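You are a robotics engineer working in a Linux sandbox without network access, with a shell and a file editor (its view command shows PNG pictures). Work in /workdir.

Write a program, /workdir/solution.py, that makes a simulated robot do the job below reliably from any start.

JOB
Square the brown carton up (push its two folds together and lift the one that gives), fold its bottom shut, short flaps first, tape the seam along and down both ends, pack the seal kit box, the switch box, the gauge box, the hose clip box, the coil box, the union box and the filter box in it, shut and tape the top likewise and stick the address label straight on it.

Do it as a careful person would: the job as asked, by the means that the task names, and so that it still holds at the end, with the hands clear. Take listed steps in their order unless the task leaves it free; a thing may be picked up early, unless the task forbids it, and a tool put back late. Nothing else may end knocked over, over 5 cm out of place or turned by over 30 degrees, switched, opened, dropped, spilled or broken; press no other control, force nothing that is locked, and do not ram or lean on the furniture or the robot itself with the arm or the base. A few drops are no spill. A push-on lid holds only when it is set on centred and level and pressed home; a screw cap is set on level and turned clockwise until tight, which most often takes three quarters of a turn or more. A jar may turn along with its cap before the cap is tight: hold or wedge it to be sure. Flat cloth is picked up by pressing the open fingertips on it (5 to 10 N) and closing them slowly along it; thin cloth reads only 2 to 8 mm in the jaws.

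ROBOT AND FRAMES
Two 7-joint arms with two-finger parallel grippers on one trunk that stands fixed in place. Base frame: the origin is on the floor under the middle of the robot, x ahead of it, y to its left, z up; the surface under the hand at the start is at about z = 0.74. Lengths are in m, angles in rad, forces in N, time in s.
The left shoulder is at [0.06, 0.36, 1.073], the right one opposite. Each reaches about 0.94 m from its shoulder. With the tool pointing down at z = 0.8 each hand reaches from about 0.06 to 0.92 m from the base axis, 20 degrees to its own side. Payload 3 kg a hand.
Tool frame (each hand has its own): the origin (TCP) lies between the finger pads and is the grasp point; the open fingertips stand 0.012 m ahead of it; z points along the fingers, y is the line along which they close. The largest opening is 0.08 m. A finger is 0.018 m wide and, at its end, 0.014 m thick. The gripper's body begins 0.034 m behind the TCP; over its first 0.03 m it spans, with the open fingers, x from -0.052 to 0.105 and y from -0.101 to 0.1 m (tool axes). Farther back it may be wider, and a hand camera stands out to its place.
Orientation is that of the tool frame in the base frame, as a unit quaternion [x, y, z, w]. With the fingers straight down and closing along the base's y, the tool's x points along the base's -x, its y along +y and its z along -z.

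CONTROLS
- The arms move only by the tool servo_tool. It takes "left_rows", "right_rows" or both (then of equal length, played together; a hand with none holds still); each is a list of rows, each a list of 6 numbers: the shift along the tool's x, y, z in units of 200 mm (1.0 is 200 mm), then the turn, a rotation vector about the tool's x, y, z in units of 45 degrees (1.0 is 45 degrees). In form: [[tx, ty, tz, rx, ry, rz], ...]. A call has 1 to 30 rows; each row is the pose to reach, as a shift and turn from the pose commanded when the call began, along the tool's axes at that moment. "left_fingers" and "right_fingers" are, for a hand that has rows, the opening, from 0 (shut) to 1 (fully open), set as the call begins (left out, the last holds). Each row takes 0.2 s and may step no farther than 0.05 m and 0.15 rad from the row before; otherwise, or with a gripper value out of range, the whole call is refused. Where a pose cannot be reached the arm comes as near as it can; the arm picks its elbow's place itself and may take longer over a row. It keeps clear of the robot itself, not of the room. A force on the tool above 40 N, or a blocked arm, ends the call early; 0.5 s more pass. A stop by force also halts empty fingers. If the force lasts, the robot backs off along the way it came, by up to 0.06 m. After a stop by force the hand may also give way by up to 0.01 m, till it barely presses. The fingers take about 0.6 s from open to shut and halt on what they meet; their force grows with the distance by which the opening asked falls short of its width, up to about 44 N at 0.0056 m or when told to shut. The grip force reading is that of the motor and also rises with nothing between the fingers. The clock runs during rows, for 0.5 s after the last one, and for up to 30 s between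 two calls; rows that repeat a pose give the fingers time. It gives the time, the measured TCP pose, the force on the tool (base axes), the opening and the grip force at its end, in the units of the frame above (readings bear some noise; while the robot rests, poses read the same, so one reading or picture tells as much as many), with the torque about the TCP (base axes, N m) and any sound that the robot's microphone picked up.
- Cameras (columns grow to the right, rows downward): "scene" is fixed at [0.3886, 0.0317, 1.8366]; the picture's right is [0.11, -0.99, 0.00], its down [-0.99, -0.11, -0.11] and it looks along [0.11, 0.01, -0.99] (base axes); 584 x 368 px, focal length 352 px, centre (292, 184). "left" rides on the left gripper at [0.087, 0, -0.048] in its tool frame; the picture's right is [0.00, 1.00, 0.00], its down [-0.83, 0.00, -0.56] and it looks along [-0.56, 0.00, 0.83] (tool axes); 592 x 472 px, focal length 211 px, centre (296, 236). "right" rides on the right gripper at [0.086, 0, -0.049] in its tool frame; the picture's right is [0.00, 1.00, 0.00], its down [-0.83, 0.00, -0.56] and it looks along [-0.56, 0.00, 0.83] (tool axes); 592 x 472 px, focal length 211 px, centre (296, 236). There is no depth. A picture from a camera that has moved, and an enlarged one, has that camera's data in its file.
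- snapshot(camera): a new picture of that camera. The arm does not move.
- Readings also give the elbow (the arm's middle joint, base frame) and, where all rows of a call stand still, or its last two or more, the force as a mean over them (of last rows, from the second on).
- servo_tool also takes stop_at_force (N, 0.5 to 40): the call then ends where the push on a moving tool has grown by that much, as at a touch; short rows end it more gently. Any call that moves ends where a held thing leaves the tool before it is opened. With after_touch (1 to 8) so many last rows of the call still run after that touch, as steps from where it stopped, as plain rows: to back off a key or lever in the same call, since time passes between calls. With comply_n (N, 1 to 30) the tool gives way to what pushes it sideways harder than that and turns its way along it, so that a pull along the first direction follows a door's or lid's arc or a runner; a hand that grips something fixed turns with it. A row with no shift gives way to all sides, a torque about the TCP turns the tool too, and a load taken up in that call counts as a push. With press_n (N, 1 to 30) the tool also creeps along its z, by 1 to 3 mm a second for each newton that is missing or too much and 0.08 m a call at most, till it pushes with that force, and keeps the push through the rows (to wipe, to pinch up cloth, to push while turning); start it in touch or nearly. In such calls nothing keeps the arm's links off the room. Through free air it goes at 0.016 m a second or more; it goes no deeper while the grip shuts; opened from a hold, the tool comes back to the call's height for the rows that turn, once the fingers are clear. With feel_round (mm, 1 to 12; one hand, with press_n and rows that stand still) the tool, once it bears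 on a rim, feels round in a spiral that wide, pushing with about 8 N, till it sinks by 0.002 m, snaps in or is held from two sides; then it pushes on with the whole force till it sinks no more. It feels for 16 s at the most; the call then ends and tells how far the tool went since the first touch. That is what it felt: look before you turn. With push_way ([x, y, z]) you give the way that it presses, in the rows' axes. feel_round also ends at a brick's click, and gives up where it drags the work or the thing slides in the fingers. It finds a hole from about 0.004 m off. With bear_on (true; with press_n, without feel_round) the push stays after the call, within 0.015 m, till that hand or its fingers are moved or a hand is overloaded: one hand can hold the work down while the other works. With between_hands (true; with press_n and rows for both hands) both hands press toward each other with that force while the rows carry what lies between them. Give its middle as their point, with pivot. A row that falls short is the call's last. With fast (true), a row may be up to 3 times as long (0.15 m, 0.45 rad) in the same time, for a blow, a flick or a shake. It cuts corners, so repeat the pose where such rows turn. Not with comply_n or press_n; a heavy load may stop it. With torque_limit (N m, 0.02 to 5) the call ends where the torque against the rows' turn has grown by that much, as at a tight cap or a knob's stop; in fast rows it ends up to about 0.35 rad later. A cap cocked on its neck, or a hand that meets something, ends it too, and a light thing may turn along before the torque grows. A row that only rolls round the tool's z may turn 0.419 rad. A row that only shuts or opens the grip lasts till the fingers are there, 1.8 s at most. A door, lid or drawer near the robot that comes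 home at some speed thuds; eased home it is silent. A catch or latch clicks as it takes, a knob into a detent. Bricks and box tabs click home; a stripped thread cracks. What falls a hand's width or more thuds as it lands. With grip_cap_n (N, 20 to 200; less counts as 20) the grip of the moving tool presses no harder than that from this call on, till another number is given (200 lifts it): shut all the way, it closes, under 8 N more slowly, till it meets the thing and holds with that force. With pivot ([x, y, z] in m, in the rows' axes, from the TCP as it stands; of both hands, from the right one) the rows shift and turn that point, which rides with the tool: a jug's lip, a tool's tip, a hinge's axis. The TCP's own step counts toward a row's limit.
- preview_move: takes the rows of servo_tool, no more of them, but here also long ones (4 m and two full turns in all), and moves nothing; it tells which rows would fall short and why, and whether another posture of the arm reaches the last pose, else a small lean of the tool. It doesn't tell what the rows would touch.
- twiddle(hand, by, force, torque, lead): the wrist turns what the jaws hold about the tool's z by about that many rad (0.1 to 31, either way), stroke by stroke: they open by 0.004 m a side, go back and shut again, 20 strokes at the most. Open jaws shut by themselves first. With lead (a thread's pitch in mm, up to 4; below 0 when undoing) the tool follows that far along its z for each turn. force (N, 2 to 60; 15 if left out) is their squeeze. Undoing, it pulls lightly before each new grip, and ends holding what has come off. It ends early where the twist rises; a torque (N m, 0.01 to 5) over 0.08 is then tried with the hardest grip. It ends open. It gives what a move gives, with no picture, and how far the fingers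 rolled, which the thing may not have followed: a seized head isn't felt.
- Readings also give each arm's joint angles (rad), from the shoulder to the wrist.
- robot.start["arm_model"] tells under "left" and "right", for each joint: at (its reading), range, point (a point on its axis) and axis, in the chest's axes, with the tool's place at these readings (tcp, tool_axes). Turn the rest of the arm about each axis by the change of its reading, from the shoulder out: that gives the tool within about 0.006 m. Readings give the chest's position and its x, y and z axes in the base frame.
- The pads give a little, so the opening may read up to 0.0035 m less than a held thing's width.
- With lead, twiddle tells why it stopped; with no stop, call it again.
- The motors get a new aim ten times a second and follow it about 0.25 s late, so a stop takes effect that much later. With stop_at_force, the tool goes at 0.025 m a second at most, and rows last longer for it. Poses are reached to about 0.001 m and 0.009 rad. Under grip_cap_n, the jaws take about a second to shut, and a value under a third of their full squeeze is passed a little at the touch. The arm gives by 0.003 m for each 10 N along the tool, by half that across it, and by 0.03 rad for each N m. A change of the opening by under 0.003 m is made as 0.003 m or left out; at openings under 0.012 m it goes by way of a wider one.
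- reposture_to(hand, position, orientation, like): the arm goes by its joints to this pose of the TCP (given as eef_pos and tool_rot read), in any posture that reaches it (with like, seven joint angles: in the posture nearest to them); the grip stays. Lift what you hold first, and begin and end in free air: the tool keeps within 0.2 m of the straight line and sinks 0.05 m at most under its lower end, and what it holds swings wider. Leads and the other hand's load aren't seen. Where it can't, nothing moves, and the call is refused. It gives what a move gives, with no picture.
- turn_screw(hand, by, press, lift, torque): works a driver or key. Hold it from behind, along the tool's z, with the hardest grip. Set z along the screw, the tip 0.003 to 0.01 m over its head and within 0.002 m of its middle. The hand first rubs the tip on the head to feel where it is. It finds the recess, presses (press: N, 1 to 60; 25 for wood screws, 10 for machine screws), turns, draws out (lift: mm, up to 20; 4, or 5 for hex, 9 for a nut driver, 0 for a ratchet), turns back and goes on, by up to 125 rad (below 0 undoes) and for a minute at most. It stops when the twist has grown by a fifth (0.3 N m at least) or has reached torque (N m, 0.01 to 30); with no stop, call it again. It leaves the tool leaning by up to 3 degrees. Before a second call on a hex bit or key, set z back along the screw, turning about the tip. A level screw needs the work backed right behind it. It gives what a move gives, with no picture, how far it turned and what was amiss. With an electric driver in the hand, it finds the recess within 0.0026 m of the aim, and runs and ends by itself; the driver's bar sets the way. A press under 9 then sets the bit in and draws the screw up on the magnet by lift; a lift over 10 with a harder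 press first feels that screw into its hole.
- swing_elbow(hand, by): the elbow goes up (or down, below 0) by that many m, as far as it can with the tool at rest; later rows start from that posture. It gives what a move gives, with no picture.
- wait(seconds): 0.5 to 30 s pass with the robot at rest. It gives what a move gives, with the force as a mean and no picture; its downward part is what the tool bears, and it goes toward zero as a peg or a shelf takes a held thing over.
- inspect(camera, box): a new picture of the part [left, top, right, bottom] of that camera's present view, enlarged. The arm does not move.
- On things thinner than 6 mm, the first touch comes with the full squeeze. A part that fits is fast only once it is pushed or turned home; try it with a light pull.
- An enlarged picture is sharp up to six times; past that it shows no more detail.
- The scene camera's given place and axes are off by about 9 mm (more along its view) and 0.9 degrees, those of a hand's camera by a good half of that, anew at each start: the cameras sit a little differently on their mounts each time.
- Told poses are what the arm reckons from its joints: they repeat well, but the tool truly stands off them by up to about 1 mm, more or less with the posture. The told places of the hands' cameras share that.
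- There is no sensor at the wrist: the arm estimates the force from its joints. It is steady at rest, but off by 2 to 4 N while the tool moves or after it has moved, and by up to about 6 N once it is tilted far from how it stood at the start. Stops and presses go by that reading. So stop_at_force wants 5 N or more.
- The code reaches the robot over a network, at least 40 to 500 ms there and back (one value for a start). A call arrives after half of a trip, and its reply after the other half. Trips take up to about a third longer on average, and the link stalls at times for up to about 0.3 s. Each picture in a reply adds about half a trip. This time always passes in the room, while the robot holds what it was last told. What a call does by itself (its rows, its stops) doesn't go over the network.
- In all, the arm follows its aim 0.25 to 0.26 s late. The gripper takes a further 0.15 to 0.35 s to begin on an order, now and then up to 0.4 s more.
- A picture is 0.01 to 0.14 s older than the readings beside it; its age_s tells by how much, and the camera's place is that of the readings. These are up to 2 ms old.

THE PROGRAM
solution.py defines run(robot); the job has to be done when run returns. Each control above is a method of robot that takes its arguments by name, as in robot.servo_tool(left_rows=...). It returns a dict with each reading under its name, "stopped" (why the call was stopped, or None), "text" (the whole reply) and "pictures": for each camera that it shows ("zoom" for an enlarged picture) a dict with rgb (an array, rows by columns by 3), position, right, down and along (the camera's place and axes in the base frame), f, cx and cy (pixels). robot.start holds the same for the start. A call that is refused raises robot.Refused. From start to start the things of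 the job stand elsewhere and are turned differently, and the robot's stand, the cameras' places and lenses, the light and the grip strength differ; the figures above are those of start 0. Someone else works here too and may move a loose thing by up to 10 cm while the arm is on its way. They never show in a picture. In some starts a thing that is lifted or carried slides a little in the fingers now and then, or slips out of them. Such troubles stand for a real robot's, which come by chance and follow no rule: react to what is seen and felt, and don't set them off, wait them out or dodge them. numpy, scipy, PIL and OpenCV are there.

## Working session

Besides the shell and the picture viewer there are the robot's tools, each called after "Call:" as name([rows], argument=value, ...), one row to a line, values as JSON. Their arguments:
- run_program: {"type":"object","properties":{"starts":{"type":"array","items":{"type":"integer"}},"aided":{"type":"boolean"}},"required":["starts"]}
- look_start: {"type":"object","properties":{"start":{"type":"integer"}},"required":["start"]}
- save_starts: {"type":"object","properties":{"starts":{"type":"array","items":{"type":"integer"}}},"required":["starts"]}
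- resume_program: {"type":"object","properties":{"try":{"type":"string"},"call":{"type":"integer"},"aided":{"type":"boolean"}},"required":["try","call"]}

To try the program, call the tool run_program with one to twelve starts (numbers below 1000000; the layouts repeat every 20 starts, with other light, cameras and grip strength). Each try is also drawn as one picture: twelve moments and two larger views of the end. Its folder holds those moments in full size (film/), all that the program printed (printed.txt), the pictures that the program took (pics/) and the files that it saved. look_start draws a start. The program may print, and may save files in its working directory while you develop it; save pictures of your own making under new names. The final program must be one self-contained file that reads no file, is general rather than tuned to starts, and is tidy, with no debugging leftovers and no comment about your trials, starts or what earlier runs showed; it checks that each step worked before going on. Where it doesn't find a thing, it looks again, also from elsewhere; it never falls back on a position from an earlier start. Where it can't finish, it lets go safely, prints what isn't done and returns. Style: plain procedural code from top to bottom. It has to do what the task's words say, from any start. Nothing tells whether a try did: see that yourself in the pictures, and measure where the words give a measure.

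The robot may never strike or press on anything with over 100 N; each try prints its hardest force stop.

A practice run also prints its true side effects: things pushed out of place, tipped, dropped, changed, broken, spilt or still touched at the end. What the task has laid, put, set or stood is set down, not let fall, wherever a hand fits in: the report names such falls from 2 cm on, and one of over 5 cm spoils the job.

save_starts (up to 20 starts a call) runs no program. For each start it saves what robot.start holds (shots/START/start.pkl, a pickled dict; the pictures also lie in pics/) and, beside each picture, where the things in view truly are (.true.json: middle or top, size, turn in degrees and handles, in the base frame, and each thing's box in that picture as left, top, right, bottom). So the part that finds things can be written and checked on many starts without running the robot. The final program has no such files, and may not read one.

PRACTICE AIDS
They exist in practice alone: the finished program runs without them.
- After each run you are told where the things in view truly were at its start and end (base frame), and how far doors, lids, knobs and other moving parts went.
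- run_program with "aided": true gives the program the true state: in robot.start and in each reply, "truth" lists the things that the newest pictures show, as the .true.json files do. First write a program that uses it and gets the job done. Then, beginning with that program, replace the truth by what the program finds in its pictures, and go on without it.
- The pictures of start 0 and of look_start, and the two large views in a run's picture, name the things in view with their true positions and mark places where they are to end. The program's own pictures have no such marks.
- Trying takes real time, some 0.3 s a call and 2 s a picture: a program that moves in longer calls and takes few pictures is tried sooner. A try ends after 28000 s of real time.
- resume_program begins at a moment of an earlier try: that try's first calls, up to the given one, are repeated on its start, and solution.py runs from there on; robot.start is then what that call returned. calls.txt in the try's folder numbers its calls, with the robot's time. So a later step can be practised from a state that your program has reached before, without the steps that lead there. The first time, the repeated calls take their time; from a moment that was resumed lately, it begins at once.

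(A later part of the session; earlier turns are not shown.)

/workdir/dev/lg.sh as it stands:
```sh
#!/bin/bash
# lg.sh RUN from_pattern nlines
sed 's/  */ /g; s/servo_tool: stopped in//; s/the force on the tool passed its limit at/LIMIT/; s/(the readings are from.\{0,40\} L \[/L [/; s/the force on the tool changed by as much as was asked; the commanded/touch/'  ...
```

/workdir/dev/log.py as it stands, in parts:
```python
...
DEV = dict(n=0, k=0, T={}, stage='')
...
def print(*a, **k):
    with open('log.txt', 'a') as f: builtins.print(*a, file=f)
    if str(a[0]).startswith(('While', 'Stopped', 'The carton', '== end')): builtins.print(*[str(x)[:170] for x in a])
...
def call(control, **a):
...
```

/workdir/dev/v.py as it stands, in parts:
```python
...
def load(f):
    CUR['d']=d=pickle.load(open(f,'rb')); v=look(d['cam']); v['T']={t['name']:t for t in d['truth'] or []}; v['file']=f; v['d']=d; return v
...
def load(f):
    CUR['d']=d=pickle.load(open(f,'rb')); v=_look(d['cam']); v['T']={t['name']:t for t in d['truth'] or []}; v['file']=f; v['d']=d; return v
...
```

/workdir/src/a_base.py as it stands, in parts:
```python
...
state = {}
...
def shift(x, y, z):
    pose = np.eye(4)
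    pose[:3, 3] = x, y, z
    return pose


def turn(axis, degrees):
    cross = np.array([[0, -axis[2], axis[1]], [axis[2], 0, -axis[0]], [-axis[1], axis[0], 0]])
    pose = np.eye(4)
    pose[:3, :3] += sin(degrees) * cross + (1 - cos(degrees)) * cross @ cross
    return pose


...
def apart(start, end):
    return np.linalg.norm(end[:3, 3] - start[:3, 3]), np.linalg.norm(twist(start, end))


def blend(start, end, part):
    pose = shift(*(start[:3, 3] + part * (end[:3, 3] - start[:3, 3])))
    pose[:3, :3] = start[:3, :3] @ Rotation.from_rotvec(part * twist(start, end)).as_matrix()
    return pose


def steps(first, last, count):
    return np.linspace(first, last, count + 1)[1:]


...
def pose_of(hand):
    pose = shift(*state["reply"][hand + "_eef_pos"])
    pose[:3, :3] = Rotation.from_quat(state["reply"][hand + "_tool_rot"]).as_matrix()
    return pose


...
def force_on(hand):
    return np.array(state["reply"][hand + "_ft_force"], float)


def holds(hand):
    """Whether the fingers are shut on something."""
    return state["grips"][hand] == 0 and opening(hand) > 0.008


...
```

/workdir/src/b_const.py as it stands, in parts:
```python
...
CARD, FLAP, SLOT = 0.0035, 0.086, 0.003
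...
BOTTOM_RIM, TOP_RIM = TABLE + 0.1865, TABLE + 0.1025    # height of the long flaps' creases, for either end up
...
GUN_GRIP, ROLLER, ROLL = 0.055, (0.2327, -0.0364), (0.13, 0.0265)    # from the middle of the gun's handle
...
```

Call:
run_program(starts=[12,13,14,15,16,17], aided=true)

```text
start 12: the program ran to its end; ended at 839 s after 403 calls; force stops 1, the hardest at 40 N; side effects: none; picture: runs/093_start12/film.png
truly, at the start (base frame, m): brown carton middle [0.673, -0.098, 0.742], turned -83.0 degrees; seal kit box middle [0.482, 0.257, 0.752], turned -90.0 degrees; brown carton inside top [0.629, -0.103, 0.828], turned -83.0 degrees; switch box middle [0.578, 0.32, 0.754], turned -121.0 degrees; gauge box middle [0.542, 0.139, 0.758], turned -127.0 degrees; hose clip box middle [0.675, 0.122, 0.755], turned 163.0 degrees; coil box middle [0.675, 0.215, 0.76], turned 165.0 degrees; union box middle [0.771, 0.207, 0.753], turned 114.0 degrees; filter box middle [0.673, 0.291, 0.759], turned 1.0 degrees; address label middle [0.909, -0.309, 0.815], turned -98.0 degrees; brown carton back bottom flap middle [0.6, -0.278, 0.752], turned to 0.0 degrees (shut 90.0, open 0.0); brown carton front bottom flap middle [0.58, -0.109, 0.742], turned to 0.0 degrees (shut 90.0, open 0.0); brown carton back wall middle [0.693, -0.267, 0.752], turned to 178.0 degrees (shut 90.0, open 0.0); brown carton left bottom flap middle [0.579, -0.074, 0.749], turned to 0.0 degrees (shut 90.0, open 0.0); brown carton left wall middle [0.669, -0.063, 0.749], turned to 2.0 degrees (shut 90.0, open 0.0); brown carton back top flap middle [0.786, -0.256, 0.752], turned to 0.0 degrees (shut 90.0, open 0.0)
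truly, at the end (base frame, m): brown carton middle [0.635, -0.024, 0.792], turned -132.0 degrees; seal kit box middle [0.651, 0.074, 0.759], turned -42.0 degrees; switch box middle [0.658, 0.075, 0.785], turned -44.0 degrees; gauge box middle [0.585, 0.124, 0.765], turned 61.0 degrees; hose clip box middle [0.541, 0.057, 0.758], turned -41.0 degrees; union box middle [0.591, 0.01, 0.796], turned 139.0 degrees; filter box middle [0.544, 0.056, 0.792], turned 139.0 degrees; address label middle [0.909, -0.309, 0.815], turned -98.0 degrees; brown carton back top flap middle [0.529, 0.066, 0.869], turned to 52.6 degrees (shut 90.0, open 0.0); brown carton left top flap middle [0.623, 0.09, 0.84], turned to 88.4 degrees (shut 90.0, open 0.0); brown carton front top flap middle [0.61, -0.002, 0.869], turned to 52.7 degrees (shut 90.0, open 0.0); brown carton back wall middle [0.504, 0.089, 0.792], turned to 91.3 degrees (shut 90.0, open 0.0); brown carton right top flap middle [0.516, -0.026, 0.84], turned to 88.4 degrees (shut 90.0, open 0.0); brown carton left wall middle [0.651, 0.123, 0.792], turned to 88.7 degrees (shut 90.0, open 0.0); brown carton right wall middle [0.488, -0.059, 0.792], turned to 88.7 degrees (shut 90.0, open 0.0); brown carton back bottom flap middle [0.536, 0.06, 0.742], turned to 90.0 degrees (shut 90.0, open 0.0)
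truly, parts that move: brown carton back bottom flap turns from 90 (shut) to 0 (open) degrees: 0 at the start, 0 to 90.3 on the way, 90 at the end; brown carton front bottom flap turns from 90 (shut) to 0 (open) degrees: 0 at the start, 0 to 90.3 on the way, 90 at the end; brown carton back wall turns from 90 (shut) to 0 (open) degrees: 178 at the start, 45.4 to 178 on the way, 91.3 at the end; brown carton left bottom flap turns from 90 (shut) to 0 (open) degrees: 0 at the start, 0 to 144.9 on the way, 89.7 at the end; brown carton left wall turns from 90 (shut) to 0 (open) degrees: 2 at the start, 2 to 91.4 on the way, 88.7 at the end; brown carton back top flap turns from 90 (shut) to 0 (open) degrees: 0 at the start, -1.1 to 90.1 on the way, 52.6 at the end; brown carton front top flap turns from 90 (shut) to 0 (open) degrees: 0 at the start, -0.3 to 90.1 on the way, 52.7 at the end; brown carton left top flap turns from 90 (shut) to 0 (open) degrees: 0 at the start, 0 to 107.3 on the way, 88.4 at the end
While trying to pack the hose clip box: stopped in row 8 (left hand): the held thing left the tool; the commanded pose is now the measured one.
While trying to tape the top: the tape gun has slid too far in the fingers.
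Stopped: stopped (left hand): the force on the tool passed its limit at 40 N (the readings are from after the stop); the commanded pose is now the measured one. Not done:
== end: call 403 t=839

start 13: the program ran to its end; ended at 82 s after 48 calls; force stops 0; side effects: none; picture: runs/093_start13/film.png
truly, at the start (base frame, m): brown carton middle [0.492, -0.05, 0.742], turned -104.0 degrees; seal kit box middle [0.313, 0.321, 0.752], turned 115.0 degrees; brown carton inside top [0.448, -0.04, 0.828], turned -104.0 degrees; switch box middle [0.413, 0.379, 0.754], turned -92.0 degrees; gauge box middle [0.579, 0.23, 0.758], turned -166.0 degrees; hose clip box middle [0.643, 0.134, 0.755], turned -8.0 degrees; coil box middle [0.523, 0.345, 0.76], turned 119.0 degrees; union box middle [0.494, 0.19, 0.753], turned -41.0 degrees; filter box middle [0.407, 0.272, 0.759], turned -123.0 degrees; address label middle [0.69, -0.3, 0.815], turned -90.0 degrees; brown carton front top flap middle [0.583, -0.073, 0.742], turned to 0.0 degrees (shut 90.0, open 0.0); brown carton left top flap middle [0.587, -0.038, 0.749], turned to 0.0 degrees (shut 90.0, open 0.0); label feeder middle [0.716, -0.3, 0.777], turned -90.0 degrees; brown carton back top flap middle [0.542, -0.238, 0.752], turned to 0.0 degrees (shut 90.0, open 0.0); leaflet middle [0.819, 0.04, 0.873], turned -90.0 degrees; brown carton right top flap middle [0.529, -0.271, 0.745], turned to -0.0 degrees (shut 90.0, open 0.0)
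truly, at the end (base frame, m): seal kit box middle [0.341, 0.402, 0.752], turned 121.0 degrees; brown carton inside top [0.448, -0.04, 0.828], turned -104.0 degrees; switch box middle [0.413, 0.379, 0.754], turned -92.0 degrees; gauge box middle [0.579, 0.23, 0.758], turned -166.0 degrees; hose clip box middle [0.643, 0.134, 0.755], turned -8.0 degrees; coil box middle [0.523, 0.345, 0.76], turned 119.0 degrees; union box middle [0.494, 0.19, 0.753], turned -41.0 degrees; filter box middle [0.407, 0.272, 0.759], turned -123.0 degrees; address label middle [0.69, -0.3, 0.815], turned -90.0 degrees; blue tape gun middle [0.479, -0.453, 0.769], turned 5.0 degrees; brown carton left bottom flap middle [0.413, 0.006, 0.749], turned to 0.0 degrees (shut 90.0, open 0.0); brown carton front bottom flap middle [0.401, -0.028, 0.742], turned to 0.0 degrees (shut 90.0, open 0.0); brown carton left wall middle [0.5, -0.016, 0.749], turned to 2.0 degrees (shut 90.0, open 0.0)
truly, parts that move: brown carton front top flap turns from 90 (shut) to 0 (open) degrees: 0 at the start, 0 to 0 on the way, 0 at the end; brown carton left top flap turns from 90 (shut) to 0 (open) degrees: 0 at the start, 0 to 0 on the way, 0 at the end; brown carton back top flap turns from 90 (shut) to 0 (open) degrees: 0 at the start, 0 to 0 on the way, 0 at the end; brown carton right top flap turns from 90 (shut) to 0 (open) degrees: -0 at the start, -0 to -0 on the way, -0 at the end; brown carton left wall turns from 90 (shut) to 0 (open) degrees: 2 at the start, 2 to 2 on the way, 2 at the end; brown carton back bottom flap turns from 90 (shut) to 0 (open) degrees: 0 at the start, 0 to 0 on the way, 0 at the end; brown carton front bottom flap turns from 90 (shut) to 0 (open) degrees: 0 at the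 start, 0 to 0 on the way, 0 at the end; brown carton back wall turns from 90 (shut) to 0 (open) degrees: 178 at the start, 178 to 178 on the way, 178 at the end
While trying to move the seal kit box aside: the seal kit box is no longer where it was seen.
While trying to move the seal kit box aside: no room to grasp the seal kit box.
While trying to move the seal kit box aside: no room to grasp the seal kit box.
While trying to move the seal kit box aside: no room to grasp the seal kit box.
While trying to move the seal kit box aside: no room to grasp the seal kit box.
Stopped: could not move the seal kit box aside. Not done: making room, squaring the carton up, standing it bottom up, folding the bottom shut, taping the bottom, turning 
== end: call 48 t=82

start 14: the program ran to its end; ended at 747 s after 342 calls; force stops 0; side effects: none; picture: runs/093_start14/film.png
truly, at the start (base frame, m): brown carton middle [0.553, 0.011, 0.742], turned -91.0 degrees; seal kit box middle [0.536, 0.5, 0.752], turned 119.0 degrees; brown carton inside top [0.509, 0.011, 0.828], turned -91.0 degrees; switch box middle [0.55, 0.246, 0.754], turned -60.0 degrees; gauge box middle [0.778, 0.225, 0.758], turned -169.0 degrees; hose clip box middle [0.443, 0.237, 0.755], turned 67.0 degrees; coil box middle [0.663, 0.438, 0.76], turned 39.0 degrees; union box middle [0.764, 0.391, 0.753], turned 114.0 degrees; filter box middle [0.545, 0.393, 0.759], turned 160.0 degrees; address label middle [0.914, -0.21, 0.815], turned -103.0 degrees; brown carton back top flap middle [0.646, -0.16, 0.752], turned to 0.0 degrees (shut 90.0, open 0.0); brown carton back wall middle [0.552, -0.159, 0.752], turned to 178.0 degrees (shut 90.0, open 0.0); brown carton front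 top flap middle [0.647, 0.01, 0.742], turned to 0.0 degrees (shut 90.0, open 0.0); blue tape gun middle [0.579, -0.403, 0.769], turned 5.0 degrees; brown carton back bottom flap middle [0.458, -0.158, 0.752], turned to 0.0 degrees (shut 90.0, open 0.0); brown carton left top flap middle [0.644, 0.045, 0.749], turned to 0.0 degrees (shut 90.0, open 0.0)
truly, at the end (base frame, m): brown carton middle [0.516, -0.026, 0.876], turned -149.0 degrees; seal kit box middle [0.536, 0.5, 0.752], turned 119.0 degrees; brown carton inside top [0.562, -0.1, 0.921], turned -149.0 degrees; switch box middle [0.55, 0.246, 0.754], turned -60.0 degrees; gauge box middle [0.778, 0.225, 0.758], turned -169.0 degrees; hose clip box middle [0.443, 0.237, 0.755], turned 67.0 degrees; coil box middle [0.663, 0.438, 0.76], turned 39.0 degrees; union box middle [0.764, 0.391, 0.753], turned 114.0 degrees; filter box middle [0.545, 0.393, 0.759], turned 160.0 degrees; address label middle [0.914, -0.21, 0.815], turned -103.0 degrees; brown carton right bottom flap middle [0.494, -0.142, 0.923], turned to 90.0 degrees (shut 90.0, open 0.0); brown carton front bottom flap middle [0.539, -0.062, 0.927], turned to 90.2 degrees (shut 90.0, open 0.0); brown carton right wall middle [0.457, -0.164, 0.876], turned to 89.2 degrees (shut 90.0, open 0.0); brown carton back bottom flap middle [0.582, -0.138, 0.927], turned to 90.0 degrees (shut 90.0, open 0.0); brown carton left bottom flap middle [0.627, -0.059, 0.923], turned to 90.0 degrees (shut 90.0, open 0.0); brown carton back wall middle [0.605, -0.175, 0.876], turned to 90.8 degrees (shut 90.0, open 0.0)
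truly, parts that move: brown carton back top flap turns from 90 (shut) to 0 (open) degrees: 0 at the start, 0 to 1.3 on the way, 1.2 at the end; brown carton back wall turns from 90 (shut) to 0 (open) degrees: 178 at the start, 45.8 to 178 on the way, 90.8 at the end; brown carton front top flap turns from 90 (shut) to 0 (open) degrees: 0 at the start, -0.3 to 0.5 on the way, -0 at the end; brown carton back bottom flap turns from 90 (shut) to 0 (open) degrees: 0 at the start, 0 to 90.3 on the way, 90 at the end; brown carton left top flap turns from 90 (shut) to 0 (open) degrees: 0 at the start, 0 to 0 on the way, -0 at the end; brown carton front bottom flap turns from 90 (shut) to 0 (open) degrees: 0 at the start, -0.2 to 90.3 on the way, 90.2 at the end; brown carton left bottom flap turns from 90 (shut) to 0 (open) degrees: 0 at the start, 0 to 146.4 on the way, 90 at the end; brown carton left wall turns from 90 (shut) to 0 (open) degrees: 2 at the start, 2 to 90.6 on the way, 89.2 at the end
Stopped: could not tape the bottom. Not done: taping the bottom, turning the carton over, packing the boxes, folding the top shut, taping the top, sticking the label on.
== end: call 342 t=747

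start 15: the program ran to its end; ended at 1040 s after 500 calls; force stops 0; side effects: none; picture: runs/093_start15/film.png
truly, at the start (base frame, m): brown carton middle [0.56, -0.115, 0.742], turned -90.0 degrees; seal kit box middle [0.443, 0.269, 0.752], turned -68.0 degrees; brown carton inside top [0.515, -0.115, 0.828], turned -90.0 degrees; switch box middle [0.666, 0.285, 0.754], turned -169.0 degrees; gauge box middle [0.53, 0.206, 0.758], turned 104.0 degrees; hose clip box middle [0.724, 0.108, 0.755], turned -52.0 degrees; coil box middle [0.743, 0.205, 0.76], turned 144.0 degrees; union box middle [0.534, 0.112, 0.753], turned -128.0 degrees; filter box middle [0.737, 0.017, 0.759], turned 18.0 degrees; address label middle [0.79, -0.4, 0.815], turned -90.0 degrees; brown carton back wall middle [0.56, -0.285, 0.752], turned to 178.0 degrees (shut 90.0, open 0.0); brown carton back bottom flap middle [0.466, -0.285, 0.752], turned to 0.0 degrees (shut 90.0, open 0.0); brown carton back top flap middle [0.654, -0.285, 0.752], turned to 0.0 degrees (shut 90.0, open 0.0); brown carton front bottom flap middle [0.466, -0.115, 0.742], turned to 0.0 degrees (shut 90.0, open 0.0); brown carton left wall middle [0.56, -0.08, 0.749], turned to 2.0 degrees (shut 90.0, open 0.0); brown carton left bottom flap middle [0.47, -0.08, 0.749], turned to 0.0 degrees (shut 90.0, open 0.0)
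truly, at the end (base frame, m): brown carton middle [0.536, -0.168, 0.792], turned 165.0 degrees; address label middle [0.552, -0.128, 0.845], turned -105.0 degrees; brown carton front top flap middle [0.547, -0.126, 0.843], turned to 90.0 degrees (shut 90.0, open 0.0); brown carton right top flap middle [0.482, -0.063, 0.839], turned to 89.7 degrees (shut 90.0, open 0.0); brown carton back top flap middle [0.569, -0.042, 0.843], turned to 90.0 degrees (shut 90.0, open 0.0); brown carton right wall middle [0.44, -0.052, 0.792], turned to 89.4 degrees (shut 90.0, open 0.0); brown carton back wall middle [0.58, 0.0, 0.792], turned to 90.6 degrees (shut 90.0, open 0.0)
truly, parts that move: brown carton back wall turns from 90 (shut) to 0 (open) degrees: 178 at the start, 45.6 to 178 on the way, 90.6 at the end; brown carton back bottom flap turns from 90 (shut) to 0 (open) degrees: 0 at the start, 0 to 90.3 on the way, 90 at the end; brown carton back top flap turns from 90 (shut) to 0 (open) degrees: 0 at the start, 0 to 90.3 on the way, 90 at the end; brown carton front bottom flap turns from 90 (shut) to 0 (open) degrees: 0 at the start, -0.3 to 90.3 on the way, 90 at the end; brown carton left wall turns from 90 (shut) to 0 (open) degrees: 2 at the start, 2 to 134.4 on the way, 89.4 at the end; brown carton left bottom flap turns from 90 (shut) to 0 (open) degrees: 0 at the start, 0 to 146.8 on the way, 89.7 at the end; brown carton front top flap turns from 90 (shut) to 0 (open) degrees: 0 at the start, -0.2 to 90.3 on the way, 90 at the end; brown carton left top flap turns from 90 (shut) to 0 (open) degrees: 0 at the start, 0 to 107.8 on the way, 89.7 at the end
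While trying to tape the bottom: stopped in row 7 (right hand): the held thing left the tool; the commanded pose is now the measured one.
While trying to pack the gauge box: stopped in row 5 (left hand): the held thing left the tool; the commanded pose is now the measured one.
The carton is packed, taped and labelled.
== end: call 499 t=1039

start 16: the program ran to its end; ended at 993 s after 449 calls; force stops 0; side effects: none; picture: runs/093_start16/film.png
truly, at the start (base frame, m): brown carton middle [0.52, -0.071, 0.742], turned -90.0 degrees; seal kit box middle [0.429, 0.335, 0.752], turned 34.0 degrees; brown carton inside top [0.475, -0.071, 0.828], turned -90.0 degrees; switch box middle [0.646, 0.35, 0.754], turned -50.0 degrees; gauge box middle [0.64, 0.248, 0.758], turned 20.0 degrees; hose clip box middle [0.699, 0.091, 0.755], turned -137.0 degrees; coil box middle [0.589, 0.119, 0.76], turned 133.0 degrees; union box middle [0.393, 0.083, 0.753], turned -99.0 degrees; filter box middle [0.45, 0.213, 0.759], turned 176.0 degrees; address label middle [0.745, -0.258, 0.815], turned -104.0 degrees; brown carton back wall middle [0.52, -0.241, 0.752], turned to 178.0 degrees (shut 90.0, open 0.0); brown carton back top flap middle [0.613, -0.241, 0.752], turned to 0.0 degrees (shut 90.0, open 0.0); brown carton back bottom flap middle [0.426, -0.241, 0.752], turned to 0.0 degrees (shut 90.0, open 0.0); brown carton left wall middle [0.52, -0.036, 0.749], turned to 2.0 degrees (shut 90.0, open 0.0); brown carton front top flap middle [0.614, -0.071, 0.742], turned to 0.0 degrees (shut 90.0, open 0.0); brown carton left top flap middle [0.61, -0.036, 0.749], turned to 0.0 degrees (shut 90.0, open 0.0)
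truly, at the end (base frame, m): brown carton middle [0.53, -0.165, 0.792], turned 165.0 degrees; address label middle [0.542, -0.123, 0.845], turned -105.0 degrees; brown carton right top flap middle [0.475, -0.06, 0.839], turned to 89.7 degrees (shut 90.0, open 0.0); brown carton front top flap middle [0.541, -0.123, 0.843], turned to 90.0 degrees (shut 90.0, open 0.0); brown carton back top flap middle [0.561, -0.038, 0.843], turned to 90.0 degrees (shut 90.0, open 0.0); blue tape gun middle [0.529, -0.451, 0.769], turned 5.0 degrees; brown carton right wall middle [0.433, -0.049, 0.792], turned to 89.3 degrees (shut 90.0, open 0.0)
truly, parts that move: brown carton back wall turns from 90 (shut) to 0 (open) degrees: 178 at the start, 45.5 to 178 on the way, 90.7 at the end; brown carton back top flap turns from 90 (shut) to 0 (open) degrees: 0 at the start, -0.5 to 90.3 on the way, 90 at the end; brown carton back bottom flap turns from 90 (shut) to 0 (open) degrees: 0 at the start, 0 to 90.3 on the way, 90 at the end; brown carton left wall turns from 90 (shut) to 0 (open) degrees: 2 at the start, 2 to 134.5 on the way, 89.3 at the end; brown carton front top flap turns from 90 (shut) to 0 (open) degrees: 0 at the start, -0.4 to 90.3 on the way, 90 at the end; brown carton left top flap turns from 90 (shut) to 0 (open) degrees: 0 at the start, 0 to 106.9 on the way, 89.7 at the end; brown carton front bottom flap turns from 90 (shut) to 0 (open) degrees: 0 at the start, -0.1 to 90.3 on the way, 90 at the end; brown carton left bottom flap turns from 90 (shut) to 0 (open) degrees: 0 at the start, 0 to 146.7 on the way, 89.7 at the end
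The carton is packed, taped and labelled.
== end: call 449 t=991

start 17: the program ran to its end; ended at 1088 s after 505 calls; force stops 0; side effects: none; picture: runs/093_start17/film.png
truly, at the start (base frame, m): brown carton middle [0.61, 0.035, 0.742], turned -90.0 degrees; seal kit box middle [0.71, 0.217, 0.752], turned 53.0 degrees; brown carton inside top [0.565, 0.035, 0.828], turned -90.0 degrees; switch box middle [0.473, 0.342, 0.754], turned -73.0 degrees; gauge box middle [0.821, 0.351, 0.758], turned 105.0 degrees; hose clip box middle [0.666, 0.408, 0.755], turned -175.0 degrees; coil box middle [0.516, 0.426, 0.76], turned -20.0 degrees; union box middle [0.806, 0.107, 0.753], turned 50.0 degrees; filter box middle [0.621, 0.223, 0.759], turned -148.0 degrees; address label middle [0.84, -0.25, 0.815], turned -90.0 degrees; brown carton back wall middle [0.61, -0.135, 0.752], turned to 178.0 degrees (shut 90.0, open 0.0); brown carton back top flap middle [0.704, -0.135, 0.752], turned to 0.0 degrees (shut 90.0, open 0.0); brown carton back bottom flap middle [0.516, -0.135, 0.752], turned to 0.0 degrees (shut 90.0, open 0.0); brown carton right bottom flap middle [0.52, -0.17, 0.745], turned to -0.0 degrees (shut 90.0, open 0.0); brown carton left bottom flap middle [0.52, 0.07, 0.749], turned to 0.0 degrees (shut 90.0, open 0.0); blue tape gun middle [0.629, -0.403, 0.769], turned 5.0 degrees
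truly, at the end (base frame, m): brown carton middle [0.542, -0.17, 0.792], turned 164.0 degrees; address label middle [0.557, -0.128, 0.845], turned -106.0 degrees; brown carton front top flap middle [0.554, -0.128, 0.843], turned to 90.0 degrees (shut 90.0, open 0.0); brown carton right top flap middle [0.487, -0.063, 0.839], turned to 89.7 degrees (shut 90.0, open 0.0); brown carton back top flap middle [0.572, -0.043, 0.843], turned to 90.0 degrees (shut 90.0, open 0.0); brown carton back wall middle [0.583, -0.001, 0.792], turned to 92.1 degrees (shut 90.0, open 0.0); brown carton right wall middle [0.445, -0.053, 0.792], turned to 87.9 degrees (shut 90.0, open 0.0); brown carton left top flap middle [0.638, -0.108, 0.839], turned to 89.7 degrees (shut 90.0, open 0.0); blue tape gun middle [0.633, -0.4, 0.769], turned 5.0 degrees
truly, parts that move: brown carton back wall turns from 90 (shut) to 0 (open) degrees: 178 at the start, 45.2 to 178 on the way, 92.1 at the end; brown carton back top flap turns from 90 (shut) to 0 (open) degrees: 0 at the start, -0.4 to 90.3 on the way, 90 at the end; brown carton back bottom flap turns from 90 (shut) to 0 (open) degrees: 0 at the start, 0 to 90.3 on the way, 90 at the end; brown carton right bottom flap turns from 90 (shut) to 0 (open) degrees: -0 at the start, -0 to 145.8 on the way, 89.8 at the end; brown carton left bottom flap turns from 90 (shut) to 0 (open) degrees: 0 at the start, 0 to 149.3 on the way, 89.7 at the end; brown carton front bottom flap turns from 90 (shut) to 0 (open) degrees: 0 at the start, 0 to 90.3 on the way, 90 at the end; brown carton left wall turns from 90 (shut) to 0 (open) degrees: 2 at the start, 2 to 90.8 on the way, 87.9 at the end; brown carton left top flap turns from 90 (shut) to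 0 (open) degrees: 0 at the start, 0 to 108.2 on the way, 89.7 at the end
While trying to tape the bottom: the tape gun has slid too far in the fingers.
While trying to pack the switch box: stopped in row 14 (left hand): the held thing left the tool; the commanded pose is now the measured one.
The carton is packed, taped and labelled.
== end: call 505 t=1086
```

```bash
cd /workdir; dev/lg.sh 093_start12 'stage 9' 40 220; echo; dev/lg.sh 093_start13 'stage 0' 40 200; echo; dev/lg.sh 093_start14 'stage 5' 24 200
```

```text
== stage 9 taping the top: call 370 t=778
 gun [ 0.537 -0.527 5.43 ] err [-0.2 0. ] 0.4
 call 388 ASTRAY ('left', array([ 0.525, -0.063, 0.898]), array([ 0.529, -0.062, 1.005]), [1.822, 1.667, -1.702, 1.805, 1.637, 1.724, 2.072])
 call 392 t=818  row 2 (right hand): touch L [0.5255, -0.0626, 0.898] [0.8, -0.8, -0.6] R [0.5926, -0.5229, 0.7896] [-2.2, -0.2, -2.0]
 call 399 ASTRAY ('left', array([ 0.525, -0.063, 0.898]), array([ 0.529, -0.062, 1.005]), [1.822, 1.662, -1.7, 1.805, 1.635, 1.723, 2.072])
 call 400 t=831 reposture_to: stopped (left hand): LIMIT 40 N L [0.53, 0.0151, 0.8807] [0.4, 1.3, 4.1] R [0.4504, -0.3498, 1.1603] [-1.6, -1.5, -0.8]
Stopped: stopped (left hand): LIMIT 40 N (the readings are from after the stop); the commanded pose is now the measured one. Not done: taping the top, sticking the label on.
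== end: call 403 t=839

== stage 0 looking the table over: call 0 t=0
 table 0.2720000000000001 0.600000000000001 0.7240000000000004 spot (0.48, -0.14677134347295262)
== stage 1 making room: call 26 t=40
Stopped: could not move the seal kit box aside. Not done: making room, squaring the carton up, standing it bottom up, folding the bottom shut, taping the bottom, turning the carton over, packing the b
== end: call 48 t=82

== stage 5 taping the bottom: call 102 t=228
 gun [ 0.487 -0.427 5.089] err [0.3 1.3] 0.1
 call 123 t=263  row 5 (right hand): touch L [0.4756, -0.141, 0.9414] [1.5, 1.2, 3.1] R [0.6821, -0.0237, 1.1198] [2.0, 3.9, 3.6]
 call 138 t=315  row 5 (right hand): touch L [0.5278, -0.0258, 0.9435] [0.7, 0.6, 3.9] R [0.5421, -0.4213, 0.7674] [-0.9, 0.1, -0.3]
 carton bottom up [ 0.547 -0.1 29.49 ] rack 89.1 [90. 84. 90. 90.] share 0.94 err [ 41. -75.6] 0.5
 tape False
 gun [ 0.487 -0.425 5.318] err [-0.8 0.7] 0.3
 call 171 t=366  row 4 (right hand): touch L [0.4783, -0.1396, 0.9411] [0.0, 1.1, 2.2] R [0.6827, -0.023, 1.1218] [1.1, 3.5, 0.4]
 call 186 t=418  row 5 (right hand): touch L [0.5301, -0.0253, 0.9435] [1.7, 1.4, 3.5] R [0.5417, -0.4205, 0.7676] [0.0, -0.7, 1.2]
 carton bottom up [ 0.55 -0.1 29.913] rack 89.2 [90. 84. 90. 90.] share 0.94 err [ 40.5 -75. ] -0.1
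 tape False
 gun [ 0.489 -0.424 5.48 ] err [-1. 0.8] 0.5
 gun tilt 1.7
 gun tilt 1.7
 call 219 t=469  row 4 (right hand): touch L [0.4806, -0.1408, 0.9411] [1.7, 2.0, 1.7] R [0.6848, -0.0208, 1.1216] [2.4, 3.2, 5.5]
 call 234 t=521  row 5 (right hand): touch L [0.5323, -0.0258, 0.9436] [1.6, 1.1, 2.9] R [0.5429, -0.4195, 0.7679] [-0.2, -1.0, 1.0]
 carton bottom up [ 0.553 -0.099 30.377] rack 89.3 [90. 82. 90. 90.] share 0.91 err [ 41.7 -73.5] 0.4
 tape False
 gun [ 0.49 -0.423 5.281] err [-1.3 1.3] 0.3
 call 267 t=572  row 6 (right hand): touch L [0.4854, -0.1411, 0.9411] [0.9, 1.6, 0.5] R [0.6873, -0.0205, 1.1209] [1.9, 2.7, -0.3]
 call 282 t=624  row 5 (right hand): touch L [0.5342, -0.0258, 0.9435] [0.1, 0.0, 2.4] R [0.5455, -0.4184, 0.7674] [-0.3, 0.6, 1.5]
 carton bottom up [ 0.556 -0.099 30.976] rack 89.1 [90. 81. 90. 90.] share 0.91 err [ 41.9 -74.2] -0.0
 tape False
 gun [ 0.491 -0.422 5.358] err [-0.6 0.8] 0.4
 call 315 t=678  row 7 (right hand): touch L [0.4878, -0.1421, 0.9411] [2.7, 3.5, 1.0] R [0.6911, -0.0192, 1.12] [2.2, 2.1, 1.9]
```

```bash
cd /workdir; ls runs/093_start14/ | grep seetape | head -4; cat dev/pv.py; python3 dev/pv.py /tmp/a.png 3 1 $(ls runs/093_start14/*seetape* | head -3); cat dev/tp.py
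```

```text
v146_seetape_left.pkl
v147_seetape_right.pkl
v149_seetape_left.pkl
v194_seetape_left.pkl
"""pv.py out cols scale pkl... : montage of logged pictures"""
import sys,pickle,cv2,numpy as np,os
out,cols,sc=sys.argv[1],int(sys.argv[2]),float(sys.argv[3]); ims=[]
for f in sys.argv[4:]:
    d=pickle.load(open(f,'rb')); im=cv2.imdecode(d['png'],1)
    im=cv2.resize(im,None,fx=sc,fy=sc,interpolation=cv2.INTER_AREA if sc<1 else cv2.INTER_CUBIC)
    cv2.putText(im,f.split('/')[-2]+' '+os.path.basename(f)[:-4],(3,13),0,0.42,(0,255,255),1); ims.append(im)
w=max(i.shape[1] for i in ims);h=max(i.shape[0] for i in ims)
W=np.zeros((h*((len(ims)+cols-1)//cols),w*cols,3),np.uint8)
for k,i in enumerate(ims): W[(k//cols)*h:(k//cols)*h+i.shape[0],(k%cols)*w:(k%cols)*w+i.shape[1]]=i
cv2.imwrite(out,W); print(W.shape)
(472, 1776, 3)
exec(open('/workdir/dev/v.py').read())
import re
def metrics(views,carton,rim):
    top=rim+CARD; out=[]
    strips = [(Z, [[x, y, top] for x in np.linspace(-0.105, 0.105, 15)]) for y in (0,)]
    strips += [(end * X, [[end * (HALF_LONG + CARD), 0, top - z] for z in np.linspace(0.012, 0.032, 6)]) for end in (1, -1)]
    for normal,points in strips:
        best=[]
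        for view in views:
            facing = unit(carry(np.linalg.inv(view["back"] @ carton), [0, 0, 0]) - points[0]) @ normal
            l,m,r=(sample(view["hsv"][..., 1] * view["free"],project(view, carry(carton, np.add(points, y * Y)))[None])[0] for y in (0.055, 0.007 if normal is Z else 0, -0.055))
            if facing>0.15: best.append((np.percentile(m-np.maximum(np.maximum(l,r),0.38),20),np.median(l),np.median(m),np.median(r),facing))
        out.append('%.2f (%.2f %.2f %.2f f%.2f)'%max(best) if best else '-')
    return out
for d in sorted(glob.glob('runs/0[89]*'))+sorted(glob.glob('runs/1*')):
    fs=sorted(glob.glob(d+'/*seetape*'))
    if not fs or (len(sys.argv)>1 and not any(a in d for a in sys.argv[1:])): continue
    st=pickle.load(open(sorted(glob.glob(d+'/state*.pkl'))[-1],'rb'))['state']; state.update(mounts=st['mounts'],greys=st['greys'])
    L=open(d+'/log.txt').read().split('\n'); poses=[]
    for i,l in enumerate(L):
        if l.strip().startswith('tape'):
            p=[x for x in L[:i] if x.strip().startswith('carton')][-1]; poses.append((ground(*map(float,re.search(r'\[(.*?)\]',p).group(1).split())),BOTTOM_RIM if 'bottom' in p else TOP_RIM,l.split()[-1]))
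    for k,(C,rim,res) in enumerate(poses):
        print(d[5:],'B' if rim==BOTTOM_RIM else 'T',res[0],*metrics([load(f) for f in fs[3*k:3*k+3]],C,rim),sep=' | ')
```

View /tmp/a.png

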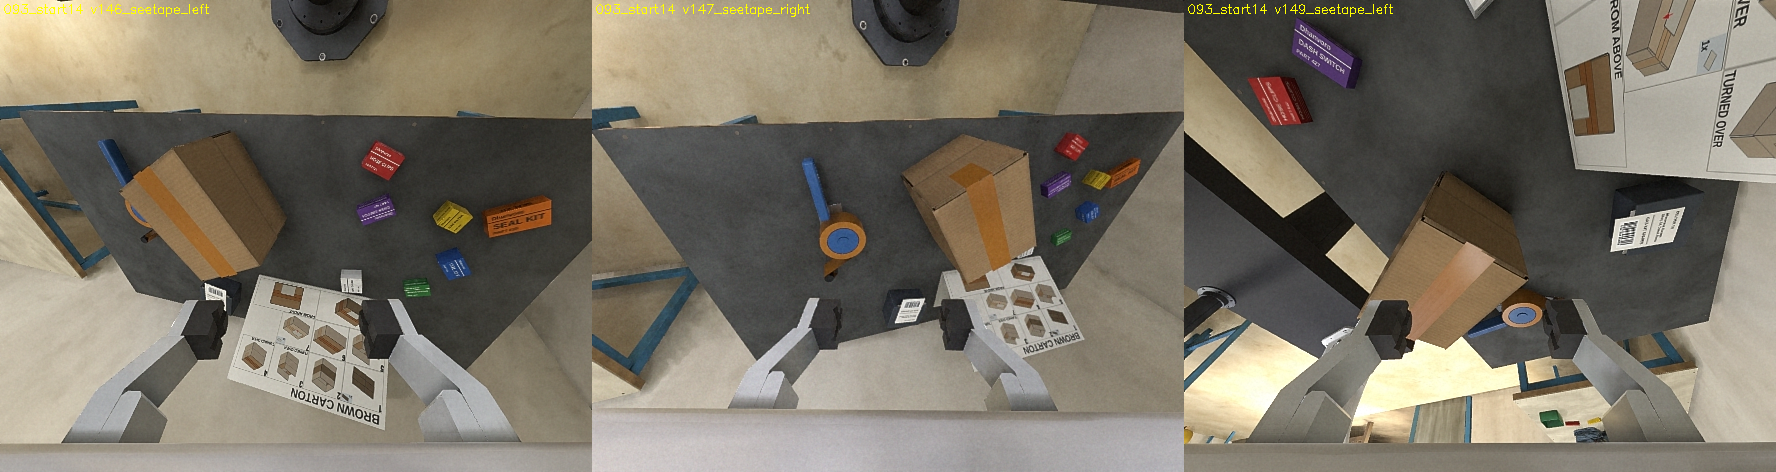

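```bash
cd /workdir; python3 dev/tp.py 093 089 2>&1 | cut -c1-170; python3 - <<'E'
import pickle,cv2,numpy as np,glob
ims=[]
for f in ['runs/093_start14/v149_seetape_left.pkl','runs/093_start14/v197_seetape_left.pkl']+sorted(glob.glob('runs/093_start16/*seetape*'))[2:3]:
    im=cv2.imdecode(pickle.load(open(f,'rb'))['png'],1)[150:330,200:400]
    im=(255*(im/255.)**0.6).astype(np.uint8)
    ims.append(cv2.resize(im,None,fx=2.5,fy=2.5,interpolation=cv2.INTER_CUBIC))
cv2.imwrite('/tmp/a.png',np.hstack(ims))
E
```

```text
089_start11 | B | F | 0.32 (0.40 0.73 0.39 f0.71) | 0.10 (0.49 0.60 0.50 f0.52) | 0.36 (0.41 0.78 0.42 f0.59)
089_start11 | B | F | 0.31 (0.39 0.72 0.39 f0.71) | 0.10 (0.49 0.60 0.49 f0.52) | 0.36 (0.39 0.77 0.40 f0.60)
089_start11 | B | F | 0.32 (0.40 0.73 0.39 f0.70) | 0.10 (0.48 0.60 0.49 f0.53) | 0.36 (0.40 0.79 0.42 f0.62)
089_start11 | B | F | 0.32 (0.39 0.72 0.39 f0.71) | 0.09 (0.49 0.61 0.51 f0.51) | 0.36 (0.40 0.77 0.40 f0.58)
089_start11 | B | T | 0.32 (0.40 0.72 0.40 f0.71) | 0.10 (0.49 0.60 0.49 f0.52) | 0.36 (0.40 0.78 0.41 f0.59)
089_start11 | T | T | 0.29 (0.40 0.71 0.40 f0.71) | 0.29 (0.50 0.81 0.51 f0.42) | 0.34 (0.40 0.75 0.40 f0.41)
089_start2 | B | T | 0.30 (0.38 0.69 0.38 f0.62) | 0.27 (0.48 0.77 0.50 f0.50) | 0.32 (0.42 0.75 0.43 f0.49)
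089_start2 | T | T | 0.31 (0.39 0.71 0.38 f0.71) | 0.27 (0.50 0.78 0.48 f0.42) | 0.33 (0.42 0.75 0.41 f0.42)
089_start4 | B | T | 0.31 (0.39 0.71 0.39 f0.72) | 0.24 (0.48 0.74 0.49 f0.50) | 0.32 (0.44 0.76 0.43 f0.53)
089_start4 | T | T | 0.32 (0.39 0.72 0.39 f0.81) | 0.31 (0.51 0.83 0.48 f0.44) | 0.34 (0.42 0.76 0.40 f0.48)
089_start5 | B | T | 0.32 (0.40 0.73 0.40 f0.67) | 0.17 (0.51 0.68 0.50 f0.49) | 0.36 (0.40 0.77 0.40 f0.56)
089_start5 | T | T | 0.32 (0.42 0.75 0.40 f0.79) | 0.30 (0.51 0.83 0.50 f0.40) | 0.36 (0.39 0.77 0.40 f0.39)
089_start8 | B | T | 0.32 (0.40 0.73 0.40 f0.70) | 0.21 (0.48 0.71 0.47 f0.50) | 0.35 (0.41 0.78 0.42 f0.60)
089_start8 | T | T | 0.32 (0.41 0.74 0.40 f0.79) | 0.29 (0.48 0.79 0.49 f0.41) | 0.39 (0.39 0.79 0.40 f0.51)
089_start9 | B | T | 0.26 (0.40 0.67 0.39 f0.61) | 0.29 (0.50 0.82 0.52 f0.50) | 0.32 (0.44 0.76 0.44 f0.55)
089_start9 | T | T | 0.28 (0.40 0.70 0.40 f0.70) | 0.26 (0.52 0.79 0.51 f0.43) | 0.34 (0.42 0.77 0.40 f0.47)
093_start12 | B | T | 0.32 (0.41 0.74 0.41 f0.73) | 0.28 (0.50 0.79 0.49 f0.47) | 0.34 (0.46 0.80 0.46 f0.50)
093_start14 | B | F | 0.29 (0.37 0.67 0.37 f0.61) | -0.01 (0.48 0.48 0.48 f0.48) | 0.34 (0.42 0.77 0.40 f0.55)
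093_start14 | B | F | 0.28 (0.38 0.67 0.37 f0.61) | 0.00 (0.49 0.49 0.48 f0.48) | 0.33 (0.42 0.76 0.41 f0.56)
093_start14 | B | F | 0.28 (0.37 0.68 0.38 f0.61) | -0.03 (0.49 0.48 0.49 f0.48) | 0.34 (0.41 0.76 0.41 f0.57)
093_start14 | B | F | 0.28 (0.37 0.67 0.37 f0.60) | -0.02 (0.48 0.49 0.50 f0.49) | 0.32 (0.43 0.75 0.40 f0.58)
093_start14 | B | F | 0.29 (0.40 0.71 0.40 f0.72) | 0.00 (0.46 0.49 0.48 f0.49) | 0.32 (0.41 0.75 0.41 f0.59)
093_start15 | B | T | 0.30 (0.39 0.71 0.39 f0.72) | 0.26 (0.49 0.76 0.49 f0.49) | 0.31 (0.45 0.76 0.45 f0.56)
093_start15 | T | T | 0.31 (0.40 0.72 0.40 f0.81) | 0.28 (0.49 0.78 0.49 f0.42) | 0.34 (0.43 0.78 0.41 f0.49)
093_start16 | B | T | 0.33 (0.40 0.73 0.40 f0.71) | 0.20 (0.50 0.72 0.51 f0.51) | 0.34 (0.40 0.78 0.42 f0.60)
093_start16 | T | T | 0.32 (0.40 0.73 0.39 f0.80) | 0.30 (0.50 0.82 0.50 f0.43) | 0.37 (0.40 0.77 0.40 f0.50)
093_start17 | B | T | 0.31 (0.38 0.71 0.38 f0.61) | 0.28 (0.48 0.77 0.48 f0.49) | 0.35 (0.40 0.76 0.40 f0.47)
093_start17 | T | T | 0.32 (0.38 0.72 0.38 f0.70) | 0.29 (0.50 0.80 0.48 f0.42) | 0.33 (0.41 0.75 0.40 f0.41)
```

View /tmp/a.png

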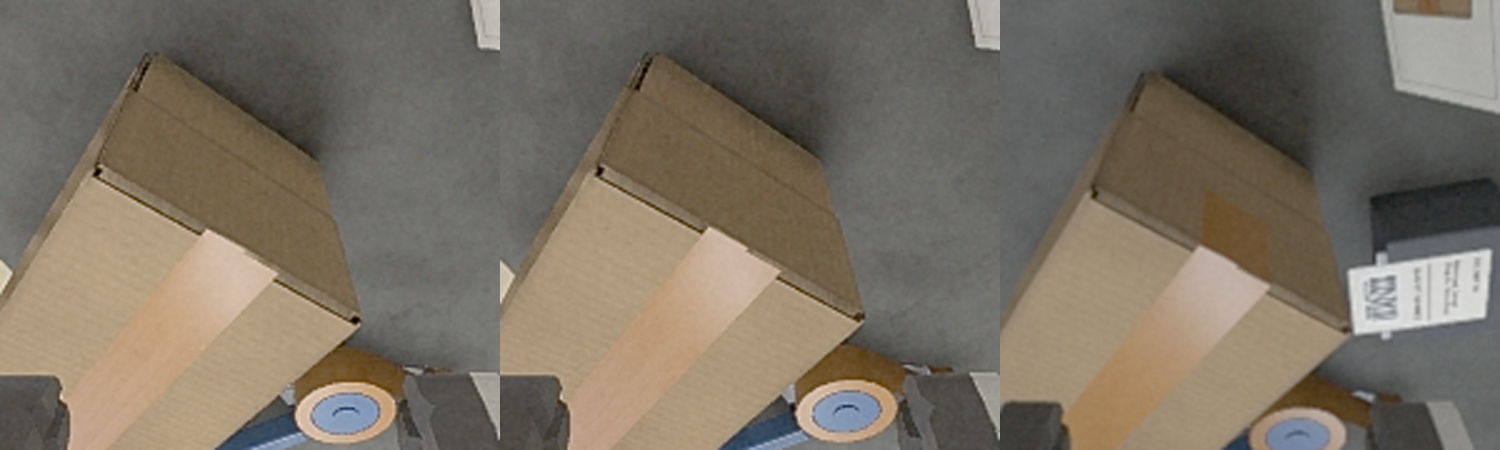

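```bash
cd /workdir; ls runs/093_start14 | grep -v '^v' ; sed -n 118,124p runs/093_start14/calls.txt | cut -c1-250; dev/lg.sh 093_start14 'stage 4' 8 200; dev/lg.sh 093_start16 'stage 4' 12 200; sed -n 80,130p dev/log.py; cat dev/build.py
```

```text
calls.txt
film
film.png
log.txt
pics
printed.txt
solution.py
state0.pkl
state1.pkl
state2.pkl
state3.pkl
state4.pkl
state5.pkl
118 253.5 s servo_tool
119 253.6 s snapshot
120 254.3 s servo_tool
121 258.0 s servo_tool
122 261.7 s servo_tool
123 263.4 s servo_tool
124 264.5 s servo_tool
== stage 4 folding the bottom shut: call 59 t=122
 carton bottom up [ 0.501 -0.099 89.897] rack 89.9 [70. 50. -1. 1.] share 0.90 err [86.3 -0.5] -0.1
 carton bottom up [ 0.544 -0.1 28.485] rack 89.2 [90. 58. -1. 0.] share 0.91 err [ 40.2 -76.7] 0.5
 carton bottom up [ 0.544 -0.1 29.041] rack 89.4 [89. 90. 52. 53.] share 0.91 err [ 40.4 -75.8] 0.0
== stage 5 taping the bottom: call 102 t=228
 gun [ 0.487 -0.427 5.089] err [0.3 1.3] 0.1
 call 123 t=263  row 5 (right hand): touch L [0.4756, -0.141, 0.9414] [1.5, 1.2, 3.1] R [0.6821, -0.0237, 1.1198] [2.0, 3.9, 3.6]
 call 138 t=315  row 5 (right hand): touch L [0.5278, -0.0258, 0.9435] [0.7, 0.6, 3.9] R [0.5421, -0.4213, 0.7674] [-0.9, 0.1, -0.3]
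 carton bottom up [ 0.547 -0.1 29.49 ] rack 89.1 [90. 84. 90. 90.] share 0.94 err [ 41. -75.6] 0.5
== stage 4 folding the bottom shut: call 57 t=127
 carton bottom up [ 0.482 -0.143 90.028] rack 90.0 [90. 65. -1. 1.] share 0.93 err [86.9 1. ] 0.0
 carton bottom up [ 0.545 -0.144 28.904] rack 89.3 [90. 59. -0. -0.] share 0.89 err [ 40.5 -75. ] -0.1
 carton bottom up [ 0.543 -0.141 29.554] rack 89.3 [90. 88. 52. 52.] share 0.90 err [ 41.2 -75.2] 0.6
== stage 5 taping the bottom: call 100 t=243
 gun [ 0.437 -0.477 5.207] err [-0.4 1.1] 0.2
 call 121 t=281  row 5 (right hand): touch L [0.4734, -0.1814, 0.9405] [0.5, -1.3, -0.6] R [0.68, -0.0629, 1.1193] [-1.4, 0.6, -4.5]
 call 136 t=334  row 5 (right hand): touch L [0.5283, -0.0659, 0.9433] [-0.5, -1.2, -0.5] R [0.4923, -0.4732, 0.7674] [0.0, 1.9, -3.1]
 carton bottom up [ 0.549 -0.141 31. ] rack 89.4 [90. 90. 90. 90.] share 0.92 err [ 43. -73.6] 0.0
 tape True
== stage 6 turning the carton over: call 148 t=353
 carton bottom up [ 0.48 -0.145 0.23 ] rack 89.0 [86. 87. 90. 90.] share 0.91 err [ -1.4 -85.6] 0.2
 carton on end [ 0.479 -0.144 -0.306] rack 90.6 [ 1. -3. 0. 1.] share 0.90 err [ -1.7 -85.2] -0.3
    try: return _move1(paths, **k)
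    except Failed as e:
        if 'short' in str(e): print('      call', DEV['n'], 'ASTRAY', *[(h, pose_of(h)[:3, 3], paths[h][-1][:3, 3], state['reply'][h + '_joint angles']) for h in paths])
        raise

def _wrap_stage(i, name, fn):
    def stage():
        if i < DEV.get('from', 0): return
        if i > DEV.get('upto', 99): raise SystemExit
        DEV['stage'] = i; DEV['tag'] = 'stage'
        print('== stage %d %s: call %d t=%.0f' % (i, name, DEV['n'], state['reply']['t']))
        pickle.dump(dict(n=DEV['n'], state={k: v for k, v in state.items() if k not in ('robot', 'reply')}), open('state%d.pkl' % i, 'wb'))
        fn()
    return name, stage
STAGES[:] = [_wrap_stage(i, *s) for i, s in enumerate(STAGES)]
_begin = begin
def begin(robot):
    if RESUME:
        saved = pickle.loads(base64.b64decode(RESUME[1]))
        state.update(saved['state'], robot=robot, reply=robot.start)
        DEV.update(n=saved['n']); DEV['from'] = RESUME[0]
    else:
        _begin(robot)
    DEV['upto'] = UPTO
_back_off = back_off
def back_off():
    e = __import__('sys').exc_info()[1]
    if e is not None and not isinstance(e, (Failed, GivenUp)): traceback.print_exc(file=__import__('sys').stdout)
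    _back_off()
_run = run
def run(robot):
    try: _run(robot)
    except SystemExit: pass
    print('== end: call %d t=%.0f' % (DEV['n'], state['reply']['t']))
"""build.py [final] [truth] [from=RUN:STAGE] [upto=N]"""
import sys,base64,glob,os
a=sys.argv[1:]; opt=dict(x.split('=') for x in a if '=' in x)
R=lambda f:open('/workdir/'+f).read()
parts=['src/a_base.py','src/b_const.py','src/c_steps.py']+(['dev/hooks.py'] if 'truth' in a else ['src/d1_fit.py','src/d2_see.py'])+['src/e_job.py']
s=''.join(map(R,parts))
if 'final' not in a:
    res=None
    if 'from' in opt:
        run,st=opt['from'].split(':'); f=glob.glob('/workdir/runs/%s/state%s.pkl'%(run if '_' in run else run+'_*',st))[0]
        import pickle; print('resume',os.path.basename(os.path.dirname(f)),'call',pickle.load(open(f,'rb'))['n'])
        res=(int(st),base64.b64encode(open(f,'rb').read()).decode())
    s+='\nRESUME=%r\nUPTO=%s\n'%(res,opt.get('upto',99))+R('dev/log.py')
    if 'extra' in opt: s+=R('dev/'+opt['extra']+'.py')
open('/workdir/solution.py','w').write(s); compile(s,'solution.py','exec')
```

```bash
cd /workdir; cat > dev/x2.py <<'E'

_go2 = go
def go(hand, *poses, **o):
    if hand == 'right' and holds('right') and 'gun home' in state and len(poses) <= 3 and poses and 'touch' not in o:
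        st = np.broadcast_to(o.get('step', 0.045), len(poses))
        for p, s in zip(poses, st):
            a = state['aim']['right']
            n = int(np.clip(apart(a, p)[0] / 0.006, 1, 5)) if s < 0.007 else 1
            for part in steps(0, 1, n):
                _go2(hand, blend(a, p, part), step=s)
                call('wait', seconds=0.5)
                Ci = np.linalg.inv(state['carton'])
                off = np.linalg.inv(shift(ROLLER[0] - GUN_GRIP, -ROLLER[1], 0) @ turn(Y, -state["gun tilt"]))
                print('   roller', 1000 * ((Ci @ pose_of('right') @ off)[:3, 3] - [0.135, 0, BOTTOM_RIM + CARD]), 'aim', 1000 * ((Ci @ state['aim']['right'] @ off)[:3, 3] - [0.135, 0, BOTTOM_RIM + CARD]),
                      'F', Ci[:3, :3] @ force_on('right'), 'FL', Ci[:3, :3] @ force_on('left'), state['reply']['right_joint angles'])
        return False
    if o.get('touch') == 6:
        DEV['tag'] = 'x'; call('snapshot', camera='right'); call('snapshot', camera='scene')
        raise SystemExit
    return _go2(hand, *poses, **o)
E
python3 dev/build.py from=093_start14:5 extra=x2
```

```text
resume 093_start14 call 102
```

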